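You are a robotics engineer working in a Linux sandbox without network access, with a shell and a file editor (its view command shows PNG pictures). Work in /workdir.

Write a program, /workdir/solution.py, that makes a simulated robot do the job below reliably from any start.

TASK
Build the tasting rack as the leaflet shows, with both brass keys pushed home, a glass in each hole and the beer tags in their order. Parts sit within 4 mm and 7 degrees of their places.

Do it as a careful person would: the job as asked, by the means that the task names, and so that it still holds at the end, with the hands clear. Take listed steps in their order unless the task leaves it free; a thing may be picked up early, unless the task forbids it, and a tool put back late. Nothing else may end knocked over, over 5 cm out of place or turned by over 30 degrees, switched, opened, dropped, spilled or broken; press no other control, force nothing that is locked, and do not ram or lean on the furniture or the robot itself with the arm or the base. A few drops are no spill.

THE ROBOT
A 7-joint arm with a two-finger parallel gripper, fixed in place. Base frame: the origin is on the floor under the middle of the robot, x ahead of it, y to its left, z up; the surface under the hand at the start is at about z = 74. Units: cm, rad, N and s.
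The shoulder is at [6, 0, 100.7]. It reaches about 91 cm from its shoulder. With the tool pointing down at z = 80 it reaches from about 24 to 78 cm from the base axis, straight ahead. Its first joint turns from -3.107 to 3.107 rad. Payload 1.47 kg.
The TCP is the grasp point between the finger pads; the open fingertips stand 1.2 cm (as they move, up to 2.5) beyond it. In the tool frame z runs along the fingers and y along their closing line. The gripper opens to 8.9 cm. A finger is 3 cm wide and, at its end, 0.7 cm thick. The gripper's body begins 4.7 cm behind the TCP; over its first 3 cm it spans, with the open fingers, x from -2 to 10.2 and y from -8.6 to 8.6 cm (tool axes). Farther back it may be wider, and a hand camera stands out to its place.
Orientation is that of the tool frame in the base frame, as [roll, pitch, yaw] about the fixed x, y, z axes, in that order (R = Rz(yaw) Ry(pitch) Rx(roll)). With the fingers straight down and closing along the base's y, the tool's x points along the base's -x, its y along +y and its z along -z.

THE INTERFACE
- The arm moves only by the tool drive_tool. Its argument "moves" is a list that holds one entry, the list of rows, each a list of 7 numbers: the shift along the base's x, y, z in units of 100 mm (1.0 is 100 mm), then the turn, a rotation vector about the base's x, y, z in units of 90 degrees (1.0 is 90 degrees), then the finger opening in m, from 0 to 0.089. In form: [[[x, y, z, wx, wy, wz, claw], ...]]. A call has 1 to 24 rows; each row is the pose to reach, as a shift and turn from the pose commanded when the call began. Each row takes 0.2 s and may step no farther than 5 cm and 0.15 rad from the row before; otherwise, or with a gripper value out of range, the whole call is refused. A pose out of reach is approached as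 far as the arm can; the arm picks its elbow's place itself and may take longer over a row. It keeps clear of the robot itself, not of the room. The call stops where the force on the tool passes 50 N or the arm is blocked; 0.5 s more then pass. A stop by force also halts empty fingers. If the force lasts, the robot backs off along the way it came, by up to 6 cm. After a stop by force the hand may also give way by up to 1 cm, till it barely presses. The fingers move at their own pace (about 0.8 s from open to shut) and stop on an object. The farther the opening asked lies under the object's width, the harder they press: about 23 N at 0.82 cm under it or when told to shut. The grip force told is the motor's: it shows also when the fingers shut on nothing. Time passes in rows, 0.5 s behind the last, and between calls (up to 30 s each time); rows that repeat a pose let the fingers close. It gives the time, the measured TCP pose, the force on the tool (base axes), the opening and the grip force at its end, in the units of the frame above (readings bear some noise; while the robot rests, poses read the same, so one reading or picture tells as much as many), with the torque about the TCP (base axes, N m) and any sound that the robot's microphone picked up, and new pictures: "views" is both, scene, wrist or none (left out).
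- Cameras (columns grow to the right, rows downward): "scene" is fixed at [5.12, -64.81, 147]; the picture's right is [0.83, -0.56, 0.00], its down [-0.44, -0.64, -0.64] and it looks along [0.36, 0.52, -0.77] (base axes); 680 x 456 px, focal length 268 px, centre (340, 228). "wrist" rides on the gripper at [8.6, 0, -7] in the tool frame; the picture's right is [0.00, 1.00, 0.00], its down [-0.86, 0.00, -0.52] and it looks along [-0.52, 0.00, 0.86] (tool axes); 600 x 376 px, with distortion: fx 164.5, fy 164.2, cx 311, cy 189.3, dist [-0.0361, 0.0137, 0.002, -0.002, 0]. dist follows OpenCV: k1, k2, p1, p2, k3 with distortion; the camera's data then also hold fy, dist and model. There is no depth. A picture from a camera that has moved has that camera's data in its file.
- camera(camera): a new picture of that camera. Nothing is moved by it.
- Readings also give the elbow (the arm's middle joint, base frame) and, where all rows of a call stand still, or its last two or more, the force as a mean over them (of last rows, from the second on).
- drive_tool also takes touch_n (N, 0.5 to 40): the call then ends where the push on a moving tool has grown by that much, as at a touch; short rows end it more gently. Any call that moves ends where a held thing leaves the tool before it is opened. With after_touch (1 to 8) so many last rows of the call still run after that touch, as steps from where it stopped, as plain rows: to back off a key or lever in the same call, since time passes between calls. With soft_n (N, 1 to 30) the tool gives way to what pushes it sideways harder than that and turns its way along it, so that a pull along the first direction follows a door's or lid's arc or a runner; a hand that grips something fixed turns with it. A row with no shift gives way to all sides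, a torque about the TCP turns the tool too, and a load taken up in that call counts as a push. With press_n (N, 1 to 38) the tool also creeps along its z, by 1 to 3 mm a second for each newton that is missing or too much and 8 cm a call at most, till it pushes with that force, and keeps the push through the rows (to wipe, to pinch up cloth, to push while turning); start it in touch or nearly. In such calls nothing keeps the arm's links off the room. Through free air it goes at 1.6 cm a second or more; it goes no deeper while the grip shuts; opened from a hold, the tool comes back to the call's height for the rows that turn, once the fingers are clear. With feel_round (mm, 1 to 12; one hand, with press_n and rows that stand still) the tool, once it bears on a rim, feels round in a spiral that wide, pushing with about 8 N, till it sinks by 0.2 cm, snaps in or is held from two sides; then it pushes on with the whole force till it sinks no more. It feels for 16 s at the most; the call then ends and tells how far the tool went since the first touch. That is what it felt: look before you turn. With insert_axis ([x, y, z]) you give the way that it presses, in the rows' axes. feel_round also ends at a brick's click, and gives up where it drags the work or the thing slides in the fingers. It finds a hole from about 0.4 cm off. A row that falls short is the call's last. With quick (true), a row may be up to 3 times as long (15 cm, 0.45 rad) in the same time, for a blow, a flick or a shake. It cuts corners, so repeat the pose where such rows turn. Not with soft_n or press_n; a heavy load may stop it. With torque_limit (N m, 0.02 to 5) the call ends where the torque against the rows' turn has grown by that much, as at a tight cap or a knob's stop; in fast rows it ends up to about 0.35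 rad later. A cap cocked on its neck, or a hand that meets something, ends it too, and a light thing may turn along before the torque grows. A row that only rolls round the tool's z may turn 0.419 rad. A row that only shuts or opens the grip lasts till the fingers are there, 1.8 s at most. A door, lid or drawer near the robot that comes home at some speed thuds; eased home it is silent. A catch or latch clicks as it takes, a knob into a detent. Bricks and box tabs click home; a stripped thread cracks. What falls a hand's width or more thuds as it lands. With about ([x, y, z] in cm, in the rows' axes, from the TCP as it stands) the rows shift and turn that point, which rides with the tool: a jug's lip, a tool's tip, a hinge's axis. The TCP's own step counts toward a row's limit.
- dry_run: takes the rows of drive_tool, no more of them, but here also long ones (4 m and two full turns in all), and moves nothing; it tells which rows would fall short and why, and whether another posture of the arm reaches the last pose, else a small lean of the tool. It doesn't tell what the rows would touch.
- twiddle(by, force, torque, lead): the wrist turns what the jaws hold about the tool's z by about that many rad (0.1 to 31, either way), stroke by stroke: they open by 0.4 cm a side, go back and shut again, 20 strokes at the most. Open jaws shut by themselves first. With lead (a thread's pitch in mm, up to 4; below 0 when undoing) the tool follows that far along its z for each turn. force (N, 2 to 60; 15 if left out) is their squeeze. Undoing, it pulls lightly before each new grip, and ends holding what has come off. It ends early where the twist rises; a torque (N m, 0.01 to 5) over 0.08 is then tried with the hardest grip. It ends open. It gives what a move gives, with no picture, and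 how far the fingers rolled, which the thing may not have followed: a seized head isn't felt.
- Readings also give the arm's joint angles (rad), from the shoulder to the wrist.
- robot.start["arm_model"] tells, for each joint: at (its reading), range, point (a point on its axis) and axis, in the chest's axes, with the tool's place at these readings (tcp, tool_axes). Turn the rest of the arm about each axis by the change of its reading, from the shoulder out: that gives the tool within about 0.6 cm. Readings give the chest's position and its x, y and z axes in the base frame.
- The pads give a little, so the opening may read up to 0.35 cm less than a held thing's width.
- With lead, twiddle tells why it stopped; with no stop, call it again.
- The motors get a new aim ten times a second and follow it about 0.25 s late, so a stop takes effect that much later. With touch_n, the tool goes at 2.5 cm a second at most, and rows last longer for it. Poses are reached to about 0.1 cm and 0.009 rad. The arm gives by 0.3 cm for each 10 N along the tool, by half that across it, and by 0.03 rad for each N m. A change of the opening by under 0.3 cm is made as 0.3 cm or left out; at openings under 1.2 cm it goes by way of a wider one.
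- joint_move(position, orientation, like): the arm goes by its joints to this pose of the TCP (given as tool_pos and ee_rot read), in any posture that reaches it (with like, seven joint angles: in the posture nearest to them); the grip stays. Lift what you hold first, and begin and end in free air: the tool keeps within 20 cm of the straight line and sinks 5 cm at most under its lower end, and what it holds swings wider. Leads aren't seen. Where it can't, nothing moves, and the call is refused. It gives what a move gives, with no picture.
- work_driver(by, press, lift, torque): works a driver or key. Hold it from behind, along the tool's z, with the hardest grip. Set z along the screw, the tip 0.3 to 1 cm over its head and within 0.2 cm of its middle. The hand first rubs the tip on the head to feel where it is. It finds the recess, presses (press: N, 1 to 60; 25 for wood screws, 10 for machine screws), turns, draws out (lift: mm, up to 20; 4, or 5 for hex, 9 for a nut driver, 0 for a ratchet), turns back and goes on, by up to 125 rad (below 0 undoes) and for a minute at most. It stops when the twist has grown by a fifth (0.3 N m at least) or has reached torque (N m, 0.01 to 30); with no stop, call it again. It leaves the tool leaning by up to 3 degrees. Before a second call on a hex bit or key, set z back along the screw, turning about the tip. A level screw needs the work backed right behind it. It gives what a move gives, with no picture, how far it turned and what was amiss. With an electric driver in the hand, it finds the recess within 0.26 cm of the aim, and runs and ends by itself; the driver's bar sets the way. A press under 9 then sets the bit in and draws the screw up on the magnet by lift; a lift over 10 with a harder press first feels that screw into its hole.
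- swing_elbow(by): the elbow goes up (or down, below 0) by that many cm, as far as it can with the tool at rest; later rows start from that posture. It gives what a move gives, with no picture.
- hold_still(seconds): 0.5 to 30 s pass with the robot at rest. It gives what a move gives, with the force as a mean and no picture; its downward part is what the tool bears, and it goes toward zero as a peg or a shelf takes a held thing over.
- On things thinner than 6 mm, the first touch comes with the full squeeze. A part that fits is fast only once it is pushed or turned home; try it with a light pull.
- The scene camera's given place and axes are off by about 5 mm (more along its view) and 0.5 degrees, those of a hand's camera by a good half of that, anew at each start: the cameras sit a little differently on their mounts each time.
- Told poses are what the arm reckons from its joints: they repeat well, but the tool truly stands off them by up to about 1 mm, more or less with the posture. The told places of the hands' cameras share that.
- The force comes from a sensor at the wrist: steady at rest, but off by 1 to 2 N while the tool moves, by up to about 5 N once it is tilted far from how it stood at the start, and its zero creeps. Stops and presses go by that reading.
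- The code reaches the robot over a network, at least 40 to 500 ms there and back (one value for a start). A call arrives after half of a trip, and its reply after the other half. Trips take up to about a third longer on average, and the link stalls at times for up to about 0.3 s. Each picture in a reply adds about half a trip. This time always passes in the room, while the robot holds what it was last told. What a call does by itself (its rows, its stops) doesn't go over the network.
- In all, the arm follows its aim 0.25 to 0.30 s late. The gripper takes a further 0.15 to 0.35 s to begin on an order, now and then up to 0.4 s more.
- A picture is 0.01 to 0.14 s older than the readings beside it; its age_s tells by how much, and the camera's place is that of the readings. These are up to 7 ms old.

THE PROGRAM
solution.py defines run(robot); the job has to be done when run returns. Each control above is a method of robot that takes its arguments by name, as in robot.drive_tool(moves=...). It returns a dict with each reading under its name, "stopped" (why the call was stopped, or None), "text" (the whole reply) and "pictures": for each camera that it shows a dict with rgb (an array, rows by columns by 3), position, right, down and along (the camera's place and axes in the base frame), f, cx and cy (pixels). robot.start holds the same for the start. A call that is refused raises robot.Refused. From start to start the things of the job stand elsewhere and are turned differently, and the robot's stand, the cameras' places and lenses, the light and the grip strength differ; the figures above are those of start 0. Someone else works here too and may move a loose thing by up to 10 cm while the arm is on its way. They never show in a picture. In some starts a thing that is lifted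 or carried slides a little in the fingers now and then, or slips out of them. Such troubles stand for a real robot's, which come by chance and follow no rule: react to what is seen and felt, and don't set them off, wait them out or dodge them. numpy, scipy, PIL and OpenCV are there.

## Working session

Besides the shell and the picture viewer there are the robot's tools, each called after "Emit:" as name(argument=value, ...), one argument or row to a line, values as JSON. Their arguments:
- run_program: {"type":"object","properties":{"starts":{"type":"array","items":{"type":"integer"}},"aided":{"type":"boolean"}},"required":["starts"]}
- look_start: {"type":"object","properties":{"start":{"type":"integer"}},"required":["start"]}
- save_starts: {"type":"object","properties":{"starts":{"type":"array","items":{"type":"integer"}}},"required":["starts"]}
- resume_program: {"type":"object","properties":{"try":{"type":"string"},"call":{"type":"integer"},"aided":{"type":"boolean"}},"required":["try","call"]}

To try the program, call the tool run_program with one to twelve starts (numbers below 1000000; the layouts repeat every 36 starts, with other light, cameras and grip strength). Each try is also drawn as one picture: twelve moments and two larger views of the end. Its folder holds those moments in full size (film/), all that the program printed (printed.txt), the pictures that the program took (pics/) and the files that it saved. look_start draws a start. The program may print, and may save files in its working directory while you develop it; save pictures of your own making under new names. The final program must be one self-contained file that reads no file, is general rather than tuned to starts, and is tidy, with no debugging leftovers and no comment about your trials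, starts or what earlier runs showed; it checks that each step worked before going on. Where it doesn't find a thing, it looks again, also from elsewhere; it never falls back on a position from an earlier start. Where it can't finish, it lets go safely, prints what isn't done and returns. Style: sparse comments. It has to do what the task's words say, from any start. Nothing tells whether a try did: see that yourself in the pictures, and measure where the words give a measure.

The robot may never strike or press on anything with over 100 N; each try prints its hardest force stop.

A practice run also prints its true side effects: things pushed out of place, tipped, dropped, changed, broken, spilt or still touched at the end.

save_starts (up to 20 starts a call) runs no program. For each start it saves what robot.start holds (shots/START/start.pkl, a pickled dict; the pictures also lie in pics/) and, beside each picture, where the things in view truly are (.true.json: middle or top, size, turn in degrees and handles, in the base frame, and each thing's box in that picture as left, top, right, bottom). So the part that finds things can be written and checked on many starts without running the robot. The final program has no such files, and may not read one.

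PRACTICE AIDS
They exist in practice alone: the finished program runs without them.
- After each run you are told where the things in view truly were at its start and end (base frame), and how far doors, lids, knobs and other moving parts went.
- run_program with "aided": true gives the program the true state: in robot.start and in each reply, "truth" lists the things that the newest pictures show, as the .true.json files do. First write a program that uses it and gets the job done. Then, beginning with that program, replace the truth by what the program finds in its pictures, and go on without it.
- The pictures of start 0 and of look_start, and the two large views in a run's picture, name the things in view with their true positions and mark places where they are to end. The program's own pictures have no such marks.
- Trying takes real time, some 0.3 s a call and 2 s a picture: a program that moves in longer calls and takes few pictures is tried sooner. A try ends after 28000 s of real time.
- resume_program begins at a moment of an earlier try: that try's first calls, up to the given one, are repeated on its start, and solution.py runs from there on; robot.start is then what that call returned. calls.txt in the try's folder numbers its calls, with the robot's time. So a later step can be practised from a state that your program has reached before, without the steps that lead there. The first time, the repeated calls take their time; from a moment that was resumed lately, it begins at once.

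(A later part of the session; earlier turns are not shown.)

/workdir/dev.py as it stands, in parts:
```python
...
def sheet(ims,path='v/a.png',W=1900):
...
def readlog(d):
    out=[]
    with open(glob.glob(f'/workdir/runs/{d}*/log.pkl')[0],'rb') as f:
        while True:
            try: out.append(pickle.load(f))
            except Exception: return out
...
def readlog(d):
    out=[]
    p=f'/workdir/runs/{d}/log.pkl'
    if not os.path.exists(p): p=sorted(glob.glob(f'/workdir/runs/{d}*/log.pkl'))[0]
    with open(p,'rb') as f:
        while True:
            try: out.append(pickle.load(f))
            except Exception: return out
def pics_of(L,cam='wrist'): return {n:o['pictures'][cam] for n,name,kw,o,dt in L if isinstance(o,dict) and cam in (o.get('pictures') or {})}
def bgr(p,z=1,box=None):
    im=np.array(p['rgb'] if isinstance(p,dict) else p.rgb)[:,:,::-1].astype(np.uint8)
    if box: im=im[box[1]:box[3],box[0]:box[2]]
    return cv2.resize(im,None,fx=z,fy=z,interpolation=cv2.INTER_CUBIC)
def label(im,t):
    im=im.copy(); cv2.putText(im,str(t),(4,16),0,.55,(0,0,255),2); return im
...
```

Emit:
run_program(
  starts=[0,9],
  aided=true,
)

```text
start 0: the program ran to its end; ended at 351 s after 193 calls; force stops 0; side effects: none; picture: runs/009_start0/film.png
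truly, at the start (base frame, cm): flight paddle middle [46.3, 2.3, 75.1], turned -88.0 degrees; rack leg middle [45.8, 49.1, 78.9], turned -113.0 degrees; brass key middle [58.2, -7.0, 74.9], turned 56.0 degrees; rack leg middle [55.0, 45.2, 78.9], turned -113.0 degrees; brass key middle [35.6, -21.8, 74.9], turned 105.0 degrees; glass deck middle [30.3, 11.6, 74.6], turned -91.0 degrees; flight glass middle [46.2, -38.6, 78.8], turned -157.0 degrees; pilsner tag middle [51.6, 39.0, 76.6], turned -113.0 degrees; flight glass middle [26.7, -28.9, 78.8], turned 7.0 degrees; wheat tag middle [40.0, 43.9, 76.6], turned -113.0 degrees; flight glass middle [48.3, -28.6, 78.8], turned -18.0 degrees; pale ale tag middle [55.4, 37.4, 76.6], turned -113.0 degrees; flight glass middle [69.9, -29.8, 78.8], turned -89.0 degrees; amber tag middle [43.8, 42.3, 76.6], turned -113.0 degrees; flight glass middle [61.2, -25.0, 78.8], turned 139.0 degrees; stout tag middle [47.7, 40.7, 76.6], turned -113.0 degrees
truly, at the end (base frame, cm): flight paddle middle [46.3, 2.3, 75.1], turned -88.0 degrees; rack leg middle [47.5, 23.1, 79.4], turned -88.0 degrees; brass key middle [48.8, -11.9, 82.0], turned -88.0 degrees; rack leg middle [48.8, -11.6, 79.4], turned -88.0 degrees; brass key middle [47.5, 23.6, 82.0], turned 92.0 degrees; glass deck middle [48.2, 5.8, 80.5], turned -88.0 degrees; flight glass middle [48.1, 12.0, 80.9], turned -35.0 degrees; pilsner tag middle [41.3, 17.9, 77.0], turned -88.0 degrees; flight glass middle [26.7, -28.9, 78.8], turned 7.0 degrees; wheat tag middle [41.6, 11.7, 77.0], turned -88.0 degrees; flight glass middle [48.3, -28.6, 78.8], turned -18.0 degrees; flight glass middle [47.8, 18.1, 80.9], turned 4.0 degrees; flight glass middle [61.2, -25.0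, 78.8], turned 139.0 degrees; leaflet middle [74.2, 8.8, 87.3], turned -86.0 degrees; slotted block middle [48.9, 43.4, 74.8], turned -113.0 degrees

start 9: the program crashed; ended at 157 s after 69 calls; force stops 0; side effects: none; picture: runs/009_start9/film.png
truly, at the start (base frame, cm): flight paddle middle [50.8, 35.9, 75.1], turned -43.0 degrees; rack leg middle [15.5, 60.4, 78.9], turned -43.0 degrees; brass key middle [39.8, 30.4, 74.9], turned -175.0 degrees; rack leg middle [22.4, 67.7, 78.9], turned -43.0 degrees; brass key middle [68.7, 32.4, 74.9], turned 126.0 degrees; glass deck middle [21.8, 32.6, 74.6], turned -37.0 degrees; flight glass middle [57.1, -2.7, 78.8], turned -45.0 degrees; pilsner tag middle [26.9, 62.3, 76.6], turned -43.0 degrees; flight glass middle [73.6, 12.1, 78.8], turned -92.0 degrees; wheat tag middle [18.3, 53.1, 76.6], turned -43.0 degrees; flight glass middle [73.5, -7.3, 78.8], turned 45.0 degrees; pale ale tag middle [29.8, 65.4, 76.6], turned -43.0 degrees; flight glass middle [58.8, 7.0, 78.8], turned 121.0 degrees; amber tag middle [21.1, 56.2, 76.6], turned -43.0 degrees; flight glass middle [66.4, 1.5, 78.8], turned 126.0 degrees; stout tag middle [24.0, 59.3, 76.6], turned -43.0 degrees
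truly, at the end (base frame, cm): flight paddle middle [50.8, 35.9, 75.1], turned -43.0 degrees; rack leg middle [37.0, 51.5, 79.4], turned -43.0 degrees; brass key middle [39.8, 30.4, 74.9], turned -175.0 degrees; glass deck middle [49.8, 39.6, 80.5], turned 137.0 degrees; flight glass middle [57.1, -2.7, 78.8], turned -45.0 degrees; pilsner tag middle [26.9, 62.3, 76.6], turned -43.0 degrees; wheat tag middle [18.3, 53.1, 76.6], turned -43.0 degrees; pale ale tag middle [29.8, 65.4, 76.6], turned -43.0 degrees; flight glass middle [58.8, 7.0, 78.8], turned 121.0 degrees; amber tag middle [21.1, 56.2, 76.6], turned -43.0 degrees; flight glass middle [66.4, 1.5, 78.8], turned 126.0 degrees; stout tag middle [24.0, 59.3, 76.6], turned -43.0 degrees; leaflet middle [68.0, 51.4, 87.3], turned -45.0 degrees; slotted block middle [21.8, 61.3, 74.8], turned -43.0 degrees
Traceback (most recent call last):
  File "solution.py", line 1113, in run
    G, _ = pick(b, key, goal @ frame(X * 1.0)); put_key(b, key, G, goal)
           ~~~~^^^^^^^^^^^^^^^^^^^^^^^^^^^^^^^
  File "solution.py", line 1025, in pick
    G, goal = b.plan_grip(thing, goal)
              ~~~~~~~~~~~^^^^^^^^^^^^^
  File "solution.py", line 980, in plan_grip
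    raise Trouble(f"no grip on the {thing.name} is in reach")
<run_path>.Trouble: no grip on the key is in reach
```

```bash
cd /workdir; cut -c1-170 runs/009_start0/notes.txt | grep -v -E "travel|tags|loose" | sed 's/ {} \[\]//; s/None//'
```

```text
2 track paddle [-0.779  0.221 -0.    -0.    -0.     0.031] 0.988 330
2 track leaflet [ 0.136 -0.322 -0.    -0.     0.    -0.016] 1.0 85
10 track deck [-0.217  0.223 -0.     0.    -0.    -0.006] 0.864 627
10 track block [-0.174  0.396  0.    -0.    -0.     0.012] 0.574 232
10 track block [-0.781 -1.107 -0.    -0.    -0.    -0.112] 0.324 55
10 track block [-0.438  1.382 -0.    -0.    -0.    -0.109] 0.292 71
17 calibrate [ 0.067 -0.173 -0.118 -0.003  0.    -0.008 -0.025  0.055 -0.072  0.007 -0.161  0.036 -0.004] 0.993
17 track leaflet [-0.062  0.054  0.     0.    -0.     0.008] 0.971 373
17 track block [-0.195  0.438  0.     0.    -0.    -0.034] 0.773 316
17 paddle (array([46.151,  5.663, 76.075]), np.float64(-87.82696378763691))
17 deck (array([30.246, 11.562, 75.175]), np.float64(89.4046795799417))
17 block (array([48.805, 43.438, 75.6  ]), np.float64(-112.95328584360493))
17 leaflet (array([64.574,  8.231, 74.55 ]), np.float64(-86.44294785575178))
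17 leg (array([45.761, 49.071, 75.6  ]), np.float64(-112.95328584360493))
17 leg (array([54.969, 45.171, 75.6  ]), np.float64(-112.95328584360493))
17 key (array([ 35.547, -21.752,  74.   ]), np.float64(105.72957795130824))
17 key (array([58.207, -7.031, 74.   ]), np.float64(57.1887338539247))
17 pilsner tag (array([51.483, 38.992, 74.5  ]), np.float64(-112.95328584360493))
17 wheat tag (array([39.881, 43.905, 74.5  ]), np.float64(-112.95328584360493))
17 pale ale tag (array([55.351, 37.354, 74.5  ]), np.float64(-112.95328584360493))
17 amber tag (array([43.749, 42.267, 74.5  ]), np.float64(-112.95328584360493))
17 stout tag (array([47.616, 40.63 , 74.5  ]), np.float64(-112.95328584360493))
17 glass (array([ 70. , -29.8,  74. ]), np.float64(0.0))
17 glass (array([ 46.2, -38.6,  74. ]), np.float64(0.0))
17 glass (array([ 48.4, -28.6,  74. ]), np.float64(0.0))
17 glass (array([ 61.2, -25. ,  74. ]), np.float64(0.0))
17 glass (array([ 26.8, -28.8,  74. ]), np.float64(0.0))
19 track block [-0.012  0.014 -0.     0.     0.     0.001] 0.972 580
19 track leg [-0.021 -0.009  0.     0.    -0.    -0.001] 1.0 89
21 down z 82.41 F [-0.3  0.   0.3] T [ 0.   -0.05 -0.01] w 3.23 
22 grip z 82.46 F [-0.2 -0.1  0.2] T [ 0.02 -0.06  0.  ] w 1.22 
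23 lift z 84.50 F [ 0.   0.  -0.3] T [-0.01 -0.01 -0.01] w 1.22 
25 track paddle [-0.027  0.016 -0.007 -0.    -0.     0.002] 0.997 290
25 inhand [ 0.011  0.016  0.011  0.    -0.     0.   ] [0.045 0.017 0.047 0.004 0.01  0.005] 0.936 88
27 touch z 82.97 F [ 0.2 -0.2  0.6] T [ 0.03  0.03 -0.01] w 1.22 stopped in row 10: the force on the tool changed by as much as was asked; the commanded pose now lies on 
27 left [0.059 0.014 0.003]
28 push z 82.97 F [ 0.1 -0.1  0.5] T [ 0.02  0.03 -0.01] w 1.22 stopped in row 6: the force on the tool changed by as much as was asked; the commanded pose now lies on th
28 left [0.059 0.014 0.003]
29 push z 82.97 F [-0.2 -0.4  1.1] T [ 0.02  0.03 -0.01] w 1.22 stopped in row 8: the force on the tool changed by as much as was asked; the commanded pose now lies on th
29 left [0.079 0.044 0.003]
31 pull z 83.06 F [-0.2 -0.1  0. ] T [ 0.02 -0.03 -0.01] w 1.22 
31 left [0.08  0.04  0.092]
32 open z 83.06 F [-0.1  0.   0.3] T [ 0.   -0.02 -0.01] w 2.43 
34 after [ 0.012  0.007 -0.002  0.004  0.002  0.002] 0.956
34 track paddle [ 0.017 -0.011  0.006 -0.    -0.     0.   ] 0.99 403
36 track block [ 0.024  0.031 -0.     0.     0.    -0.004] 0.98 389
36 track leg [-0.027 -0.004  0.     0.    -0.     0.   ] 0.989 88
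38 down z 82.45 F [-0.2  0.   0.1] T [ 0.01 -0.03 -0.01] w 3.23 
39 grip z 82.45 F [-0.1 -0.3  0.2] T [ 0.02 -0.02 -0.01] w 1.22 
40 lift z 84.43 F [-0.4 -0.1 -0.3] T [ 0.02 -0.07  0.  ] w 1.22 
42 track paddle [-0.025  0.003 -0.004  0.    -0.    -0.003] 0.997 303
42 inhand [-0.05   0.013  0.001  0.    -0.003  0.   ] [0.057 0.019 0.048 0.004 0.009 0.005] 0.915 86
44 touch z 82.93 F [-0.2 -0.2  0.9] T [0.03 0.   0.  ] w 1.22 stopped in row 10: the force on the tool changed by as much as was asked; the commanded pose now lies on the
44 left [ 0.02  -0.035 -0.029]
45 push z 82.92 F [-0.2  0.   0.7] T [0.02 0.04 0.  ] w 1.22 stopped in row 6: the force on the tool changed by as much as was asked; the commanded pose now lies on the r
45 left [ 0.03  -0.035 -0.039]
46 push z 82.91 F [-0.3 -0.2  0.8] T [0.04 0.01 0.  ] w 1.22 stopped in row 8: the force on the tool changed by as much as was asked; the commanded pose now lies on the r
46 left [ 0.05  -0.045 -0.049]
48 pull z 83.05 F [ 0.  -0.3 -0.2] T [0.06 0.   0.  ] w 1.22 
48 left [ 0.044 -0.045  0.087]
49 open z 83.05 F [ 0.1 -0.3  0. ] T [0.05 0.   0.  ] w 2.43 
51 after [-0.008  0.028  0.002  0.003 -0.002  0.002] 1.0
51 track paddle [-0.012  0.024  0.032  0.     0.     0.001] 0.98 436
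53 track deck [-0.019 -0.01   0.     0.     0.    -0.001] 0.996 230
55 down z 76.37 F [ 0.  -0.2  0.4] T [ 0.05 -0.01  0.01] w 8.02 
56 grip z 76.35 F [-0.3 -0.3  0.3] T [ 0.21 -0.02  0.04] w 6.0 
57 lift z 78.37 F [ 0.1 -0.2 -1.1] T [0.03 0.01 0.01] w 6.0 
59 track paddle [ 0.076  0.003 -0.     0.    -0.     0.   ] 1.0 34
59 inhand [ 0.003  0.013 -0.021 -0.    -0.001 -0.001] [0.016 0.014 0.018 0.005 0.003 0.002] 0.86 111
61 touch z 82.20 F [-0.6  0.   0.2] T [ 0.19 -0.07  0.01] w 6.0 stopped in row 24: the force on the tool changed by as much as was asked; the commanded pose now lies on t
61 left [ 0.07   0.012 -0.012]
62 push z 82.20 F [-1.  -0.2  1.3] T [ 0.04 -0.08 -0.02] w 6.0 stopped in row 6: the force on the tool changed by as much as was asked; the commanded pose now lies on the
62 left [ 0.06   0.012 -0.012]
63 push z 82.20 F [-0.8 -0.2  1.2] T [ 0.01 -0.04  0.03] w 6.0 stopped in row 7: the force on the tool changed by as much as was asked; the commanded pose now lies on the
63 left [ 0.06   0.022 -0.012]
65 pull z 82.35 F [ 0.  -0.2 -0.7] T [ 0.03 -0.01  0.01] w 6.0 
65 left [0.059 0.023 0.136]
66 open z 82.36 F [-0.2 -0.2  0.6] T [ 0.04 -0.03  0.01] w 7.14 
68 after [ 0.066  0.027  0.018  0.001 -0.001 -0.001] 0.974
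68 track paddle [0.035 0.031 0.029 0.    0.    0.001] 0.928 415
71 track key [-0.007 -0.066 -0.    -0.    -0.    -0.01 ] 1.0 106
73 down z 76.79 F [ 0.1 -0.5  0.6] T [0.09 0.   0.  ] w 3.34 
74 grip z 76.79 F [-0.1 -0.5  0.5] T [0.08 0.   0.01] w 1.41 
75 lift z 78.78 F [-0.4 -0.1 -0.2] T [ 0.03 -0.06 -0.01] w 1.41 
77 track paddle [-0.025 -0.034  0.014  0.     0.     0.001] 0.887 173
79 touch z 83.93 F [-0.1 -0.2  0.9] T [0.04 0.   0.01] w 1.41 stopped in row 10: the force on the tool changed by as much as was asked; the commanded pose now lies on the
79 left [-0.062  2.537 -0.059]
80 level z 83.99 F [ 0.1 -0.4 -0.1] T [0.08 0.01 0.01] w 1.41 
82 slide z 84.04 F [ 0.  -0.1 -0.1] T [ 0.03 -0.01  0.  ] w 1.41 
82 left 0.988
83 track paddle [-0.036 -0.009  0.007  0.     0.    -0.001] 0.844 173
88 push z 84.06 F [ 0.  -0.1  0.4] T [0.03 0.   0.  ] w 0.0 
88 went -0.388
89 track paddle [ 0.022 -0.012 -0.005 -0.    -0.     0.002] 0.847 144
90 push z 84.06 F [-0.1  0.3  0.5] T [-0.03 -0.01  0.  ] w 0.0 
90 went -0.783
91 track paddle [-0.041  0.015 -0.    -0.     0.    -0.002] 0.829 150
92 push z 84.02 F [0.  0.2 0.2] T [-0.02 -0.02  0.01] w 0.0 
92 went -1.211
93 track paddle [ 0.028 -0.002  0.001 -0.     0.     0.001] 0.887 165
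94 push z 83.98 F [-0.1  0.   0.4] T [ 0.   -0.02  0.01] w 0.0 
94 went -1.571
95 track paddle [-0.008 -0.02  -0.007 -0.    -0.    -0.001] 0.822 152
101 track key [ 0.05   0.014 -0.    -0.     0.    -0.018] 0.918 89
103 down z 76.99 F [0.2 0.1 0.4] T [0.02 0.01 0.01] w 3.38 
104 grip z 77.01 F [0.1 0.  0.5] T [0.01 0.03 0.01] w 1.41 
105 lift z 79.01 F [ 0.3 -0.3 -0.1] T [ 0.06  0.04 -0.01] w 1.41 
108 track paddle [-0.047  0.011 -0.002  0.    -0.     0.001] 0.898 114
110 touch z 84.12 F [ 0.  -0.5  0.2] T [ 0.08 -0.01  0.01] w 1.41 stopped in row 9: the force on the tool changed by as much as was asked; the commanded pose now lies on 
110 left [ 0.091 -2.442 -0.02 ]
111 level z 84.21 F [ 0.  -0.5 -0.2] T [ 0.07 -0.02  0.  ] w 1.41 
113 slide z 84.16 F [ 0.2 -0.3 -0.3] T [0.06 0.02 0.01] w 1.41 
113 left 0.992
114 track paddle [ 0.033 -0.029 -0.01   0.    -0.    -0.002] 0.937 119
119 push z 84.16 F [ 0.3 -0.3  0.1] T [0.06 0.03 0.01] w 0.0 
119 went -0.411
120 track paddle [-0.007 -0.    -0.009  0.    -0.     0.001] 0.96 96
121 push z 84.15 F [ 0.3 -0.4  0.1] T [0.07 0.03 0.01] w 0.0 
121 went -0.822
122 track paddle [ 0.045 -0.026 -0.011  0.    -0.    -0.002] 0.943 115
123 push z 84.10 F [ 0.1 -0.4  0.4] T [0.06 0.   0.  ] w 0.0 
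123 went -1.18
124 track paddle [-0.065  0.038 -0.005  0.    -0.     0.001] 0.974 113
125 push z 84.12 F [ 0.3 -0.2  0.3] T [0.04 0.03 0.01] w 0.0 
125 went -1.585
126 track paddle [-0.01  -0.02  -0.006  0.    -0.     0.001] 0.925 124
132 track block [-0.001 -0.024  0.    -0.     0.     0.001] 0.916 547
132 track pilsner tag [ 0.016 -0.    -0.     0.     0.    -0.001] 0.764 84
134 down z 78.84 F [ 0.3 -0.1  0.2] T [0.03 0.02 0.  ] w 2.39 
135 grip z 78.85 F [ 0.2 -0.2  0.3] T [0.03 0.01 0.  ] w 0.68 
136 lift z 80.91 F [ 0.1 -0.1  0.2] T [0.04 0.   0.  ] w 0.68 
138 track paddle [ 0.199  0.034 -0.004 -0.    -0.     0.007] 0.561 151
138 inhand [-0.057  0.028 -0.017 -0.     0.    -0.   ] [0.051 0.013 0.042 0.004 0.008 0.004] 0.797 102
140 touch z 79.25 F [ 0.4 -0.1  0.9] T [0.03 0.03 0.  ] w 0.68 stopped in row 10: the force on the tool changed by as much as was asked; the commanded pose now lies on th
140 left [ 0.077 -0.052 -0.099]
141 push z 79.24 F [-0.2 -0.2  1.8] T [0.   0.03 0.  ] w 0.68 stopped in row 5: the force on the tool changed by as much as was asked; the commanded pose now lies on the 
141 left [ 0.117 -0.042 -0.109]
142 push z 79.24 F [-0.1 -0.6  1.2] T [ 0.04 -0.01  0.  ] w 0.68 stopped in row 7: the force on the tool changed by as much as was asked; the commanded pose now lies on t
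142 left [ 0.117 -0.042 -0.109]
144 pull z 79.33 F [ 0.2 -0.3  0.3] T [0.04 0.02 0.  ] w 0.68 
144 left [ 0.129  0.021 -0.021]
145 open z 79.33 F [ 0.1 -0.1  0.4] T [0.03 0.01 0.  ] w 1.94 
147 after [ 0.037  0.043 -0.032 -0.007  0.01  -0.001] 1.0
147 track paddle [ 0.041  0.07   0.016  0.     0.    -0.003] 0.789 378
149 track block [ 0.029  0.042  0.    -0.     0.     0.003] 0.792 395
149 track wheat tag [-0.007  0.016 -0.    -0.    -0.    -0.   ] 0.936 103
151 down z 78.92 F [0.1 0.2 0.6] T [ 0.    0.01 -0.01] w 2.39 
152 grip z 78.90 F [ 0.  -0.1  0.5] T [0.02 0.01 0.  ] w 0.68 
153 lift z 80.89 F [0.1 0.1 0.4] T [ 0.    0.02 -0.01] w 0.68 
155 track paddle [0.087 0.014 0.02  0.    0.    0.006] 0.782 226
155 inhand [-0.013  0.023 -0.013 -0.001 -0.     0.   ] [0.051 0.011 0.042 0.004 0.008 0.004] 0.891 114
157 touch z 79.32 F [ 0.1 -0.2  0.8] T [0.04 0.01 0.  ] w 0.68 stopped in row 10: the force on the tool changed by as much as was asked; the commanded pose now lies on th
157 left [-0.008 -0.068 -0.071]
158 push z 79.31 F [ 0.  -0.5  0.8] T [0.05 0.02 0.  ] w 0.68 stopped in row 5: the force on the tool changed by as much as was asked; the commanded pose now lies on the 
158 left [ 0.002 -0.068 -0.081]
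159 push z 79.31 F [-0.2 -0.6  1.4] T [0.02 0.01 0.01] w 0.68 stopped in row 6: the force on the tool changed by as much as was asked; the commanded pose now lies on the 
159 left [ 0.002 -0.068 -0.081]
161 pull z 79.34 F [ 0.1 -0.2  0.1] T [0.02 0.01 0.  ] w 0.68 
161 left [-0.001 -0.026 -0.052]
162 open z 79.34 F [ 0.  -0.1  0.4] T [ 0.03 -0.01  0.  ] w 1.94 
164 after [-0.017  0.023 -0.041 -0.001 -0.002 -0.007] 0.963
164 track paddle [-0.065 -0.009  0.025  0.     0.    -0.007] 0.869 446
166 glass 0.9105432 [-0.1  0.   0. ]
168 down z 83.70 F [ 0.  -0.1  0.1] T [ 0.03 -0.01  0.  ] w 7.14 
169 grip z 83.73 F [ 0.1 -0.2  0.2] T [0.04 0.   0.01] w 5.17 
170 lift z 85.69 F [ 0.6  0.1 -1.1] T [0.   0.07 0.  ] w 5.17 
172 track paddle [ 0.09  -0.017 -0.005 -0.    -0.     0.006] 0.836 138
175 touch z 85.82 F [ 0.2 -0.3  0.5] T [0.05 0.02 0.  ] w 5.17 stopped in row 6: the force on the tool changed by as much as was asked; the commanded pose now lies on the
175 left [ 0.018 -0.034 -0.068]
176 open z 85.82 F [ 0.2 -0.3  0. ] T [0.07 0.01 0.  ] w 6.35 
178 track paddle [-0.079  0.067 -0.016 -0.     0.    -0.005] 0.826 511
180 glass 0.9023363 [0. 0. 0.]
182 down z 83.72 F [0.3 0.  0.2] T [0.01 0.02 0.  ] w 7.14 
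183 grip z 83.72 F [ 0.  -0.4  0.2] T [0.07 0.   0.  ] w 5.09 
184 lift z 85.74 F [ 0.1 -0.2 -1.1] T [0.05 0.   0.  ] w 5.09 
187 track paddle [ 0.02  -0.068 -0.018 -0.    -0.    -0.   ] 0.843 338
190 touch z 85.80 F [-0.1 -0.1  0.4] T [ 0.03 -0.02  0.  ] w 5.09 stopped in row 6: the force on the tool changed by as much as was asked; the commanded pose now lies on 
190 left [ 0.038  0.048 -0.049]
191 open z 85.80 F [ 0.2 -0.2  0.1] T [0.05 0.02 0.  ] w 6.38 
193 track paddle [-0.027 -0.005 -0.043 -0.     0.    -0.001] 0.863 667
```

View /workdir/runs/009_start0/film.png

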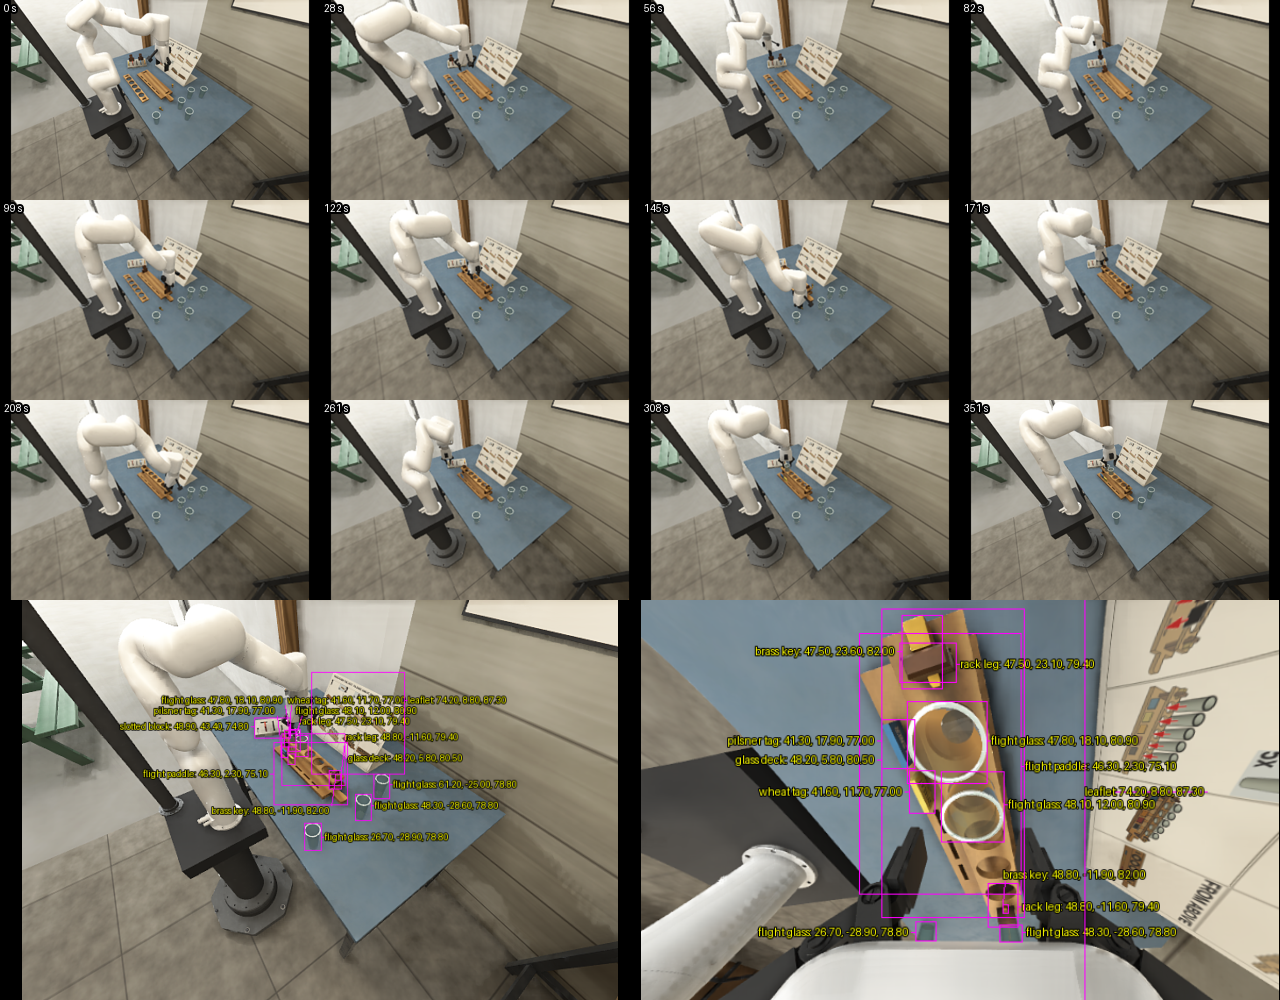

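```bash
cd /workdir && python3 -c "
exec(open('dev.py').read())
L=readlog('009_start0')
print(L[27][3]['text'][:900]); print(set(k for l in L for k in l[3]))
P=pics_of(L)
sheet([label(bgr(P[n]),n) for n in (25,30,59,71,77,83,87,95,126,138,166,172)])
print([ (n,round(dt,1)) for n,a,b,o,dt in L[17:35]])
"; cut -c1-150 runs/009_start9/notes.txt | grep -E "left|calib|block|inhand"
```

```text
time_s: 64.2
tool_pos: [47.51, 23.16, 83.0]
ee_rot: [3.142, -0.002, 0.039]
wrist_force: [0.2, -0.2, 0.6]
torque: [0.03, 0.03, -0.01]
gripper_width: 1.22
grip_force: 22.8
joint angles: [0.476, 0.216, 0.033, 2.201, -0.01, 0.723, 0.478]
elbow: [16.11, 5.41, 128.21]
joints allow a turn about the tool's z of: [2.618, -3.665]
chest position: [0.01, -0.03, 100.68]
chest axes: [[1.0, 0.0, 0.0], [0.0, 1.0, 0.0], [0.0, 0.0, 1.0]]
stopped in row 10: the force on the tool changed by as much as was asked; the commanded pose now lies on the row's line, as far along as the tool got
{'grip_force', 'pictures', 'truth', 'chest axes', "joints allow a turn about the tool's z of", 'mean force', 'stopped in row 8', 'stopped in row 24', 'stopped in row 5', 'chest position', 'wrist_force', 'stopped in row 9', 'arm_model', 'torque', 'text', 'stopped', 'joint angles', 'taken', 'stopped in row 7', 'gripper_width', 'elbow', 'ee_rot', 'stopped in row 6', 'time_s', 'stopped in row 10', 'tool_pos'}
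[(17, 1.4), (18, 7.1), (19, 1.6), (20, 0.7), (21, 1.7), (22, 1.2), (23, 1.8), (24, 5.8), (25, 1.4), (26, 1.1), (27, 3.5), (28, 2.3), (29, 2.8), (30, 1.6), (31, 2.0), (32, 1.2), (33, 0.9), (34, 1.3)]
10 track block [-0.107  0.105 -0.    -0.    -0.     0.021] 0.398 201
10 track block [-0.385 -0.306 -0.    -0.    -0.     0.047] 0.412 115
10 track block [-0.499  0.076 -0.    -0.     0.     0.044] 0.336 90
17 calibrate [ 0.215  0.214  0.261 -0.005 -0.008  0.001 -0.015 -0.343 -0.28  -0.007  0.254  0.334  0.002] 0.99
17 track block [-0.178 -0.068 -0.     0.     0.    -0.021] 0.817 414
17 block (array([21.822, 61.432, 75.6  ]), np.float64(-43.22972280867989))
19 track block [-0.035  0.033 -0.     0.     0.     0.   ] 0.978 529
25 inhand [-0.015  0.045  0.005 -0.    -0.     0.001] [0.057 0.017 0.049 0.004 0.009 0.005] 0.937 89
27 left [-0.006 -0.02   0.055]
28 left [-0.006 -0.01   0.055]
29 left [-0.006  0.     0.055]
31 left [0.013 0.026 0.115]
36 track block [ 0.015  0.046 -0.     0.     0.    -0.007] 0.957 380
42 inhand [-0.074  0.039 -0.001 -0.001 -0.003  0.001] [0.058 0.019 0.048 0.004 0.009 0.005] 0.874 83
44 left [ 0.002 -0.008  0.036]
45 left [0.022 0.002 0.026]
46 left [0.032 0.002 0.026]
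48 left [ 0.073 -0.024  0.139]
60 inhand [-0.018  0.048 -0.012 -0.001 -0.003  0.001] [0.013 0.014 0.016 0.004 0.003 0.001] 0.937 118
62 left [ 0.086 -0.025  0.029]
63 left [ 0.076 -0.025  0.029]
64 left [ 0.086 -0.025  0.029]
66 left [ 0.02  -0.006  0.066]
```

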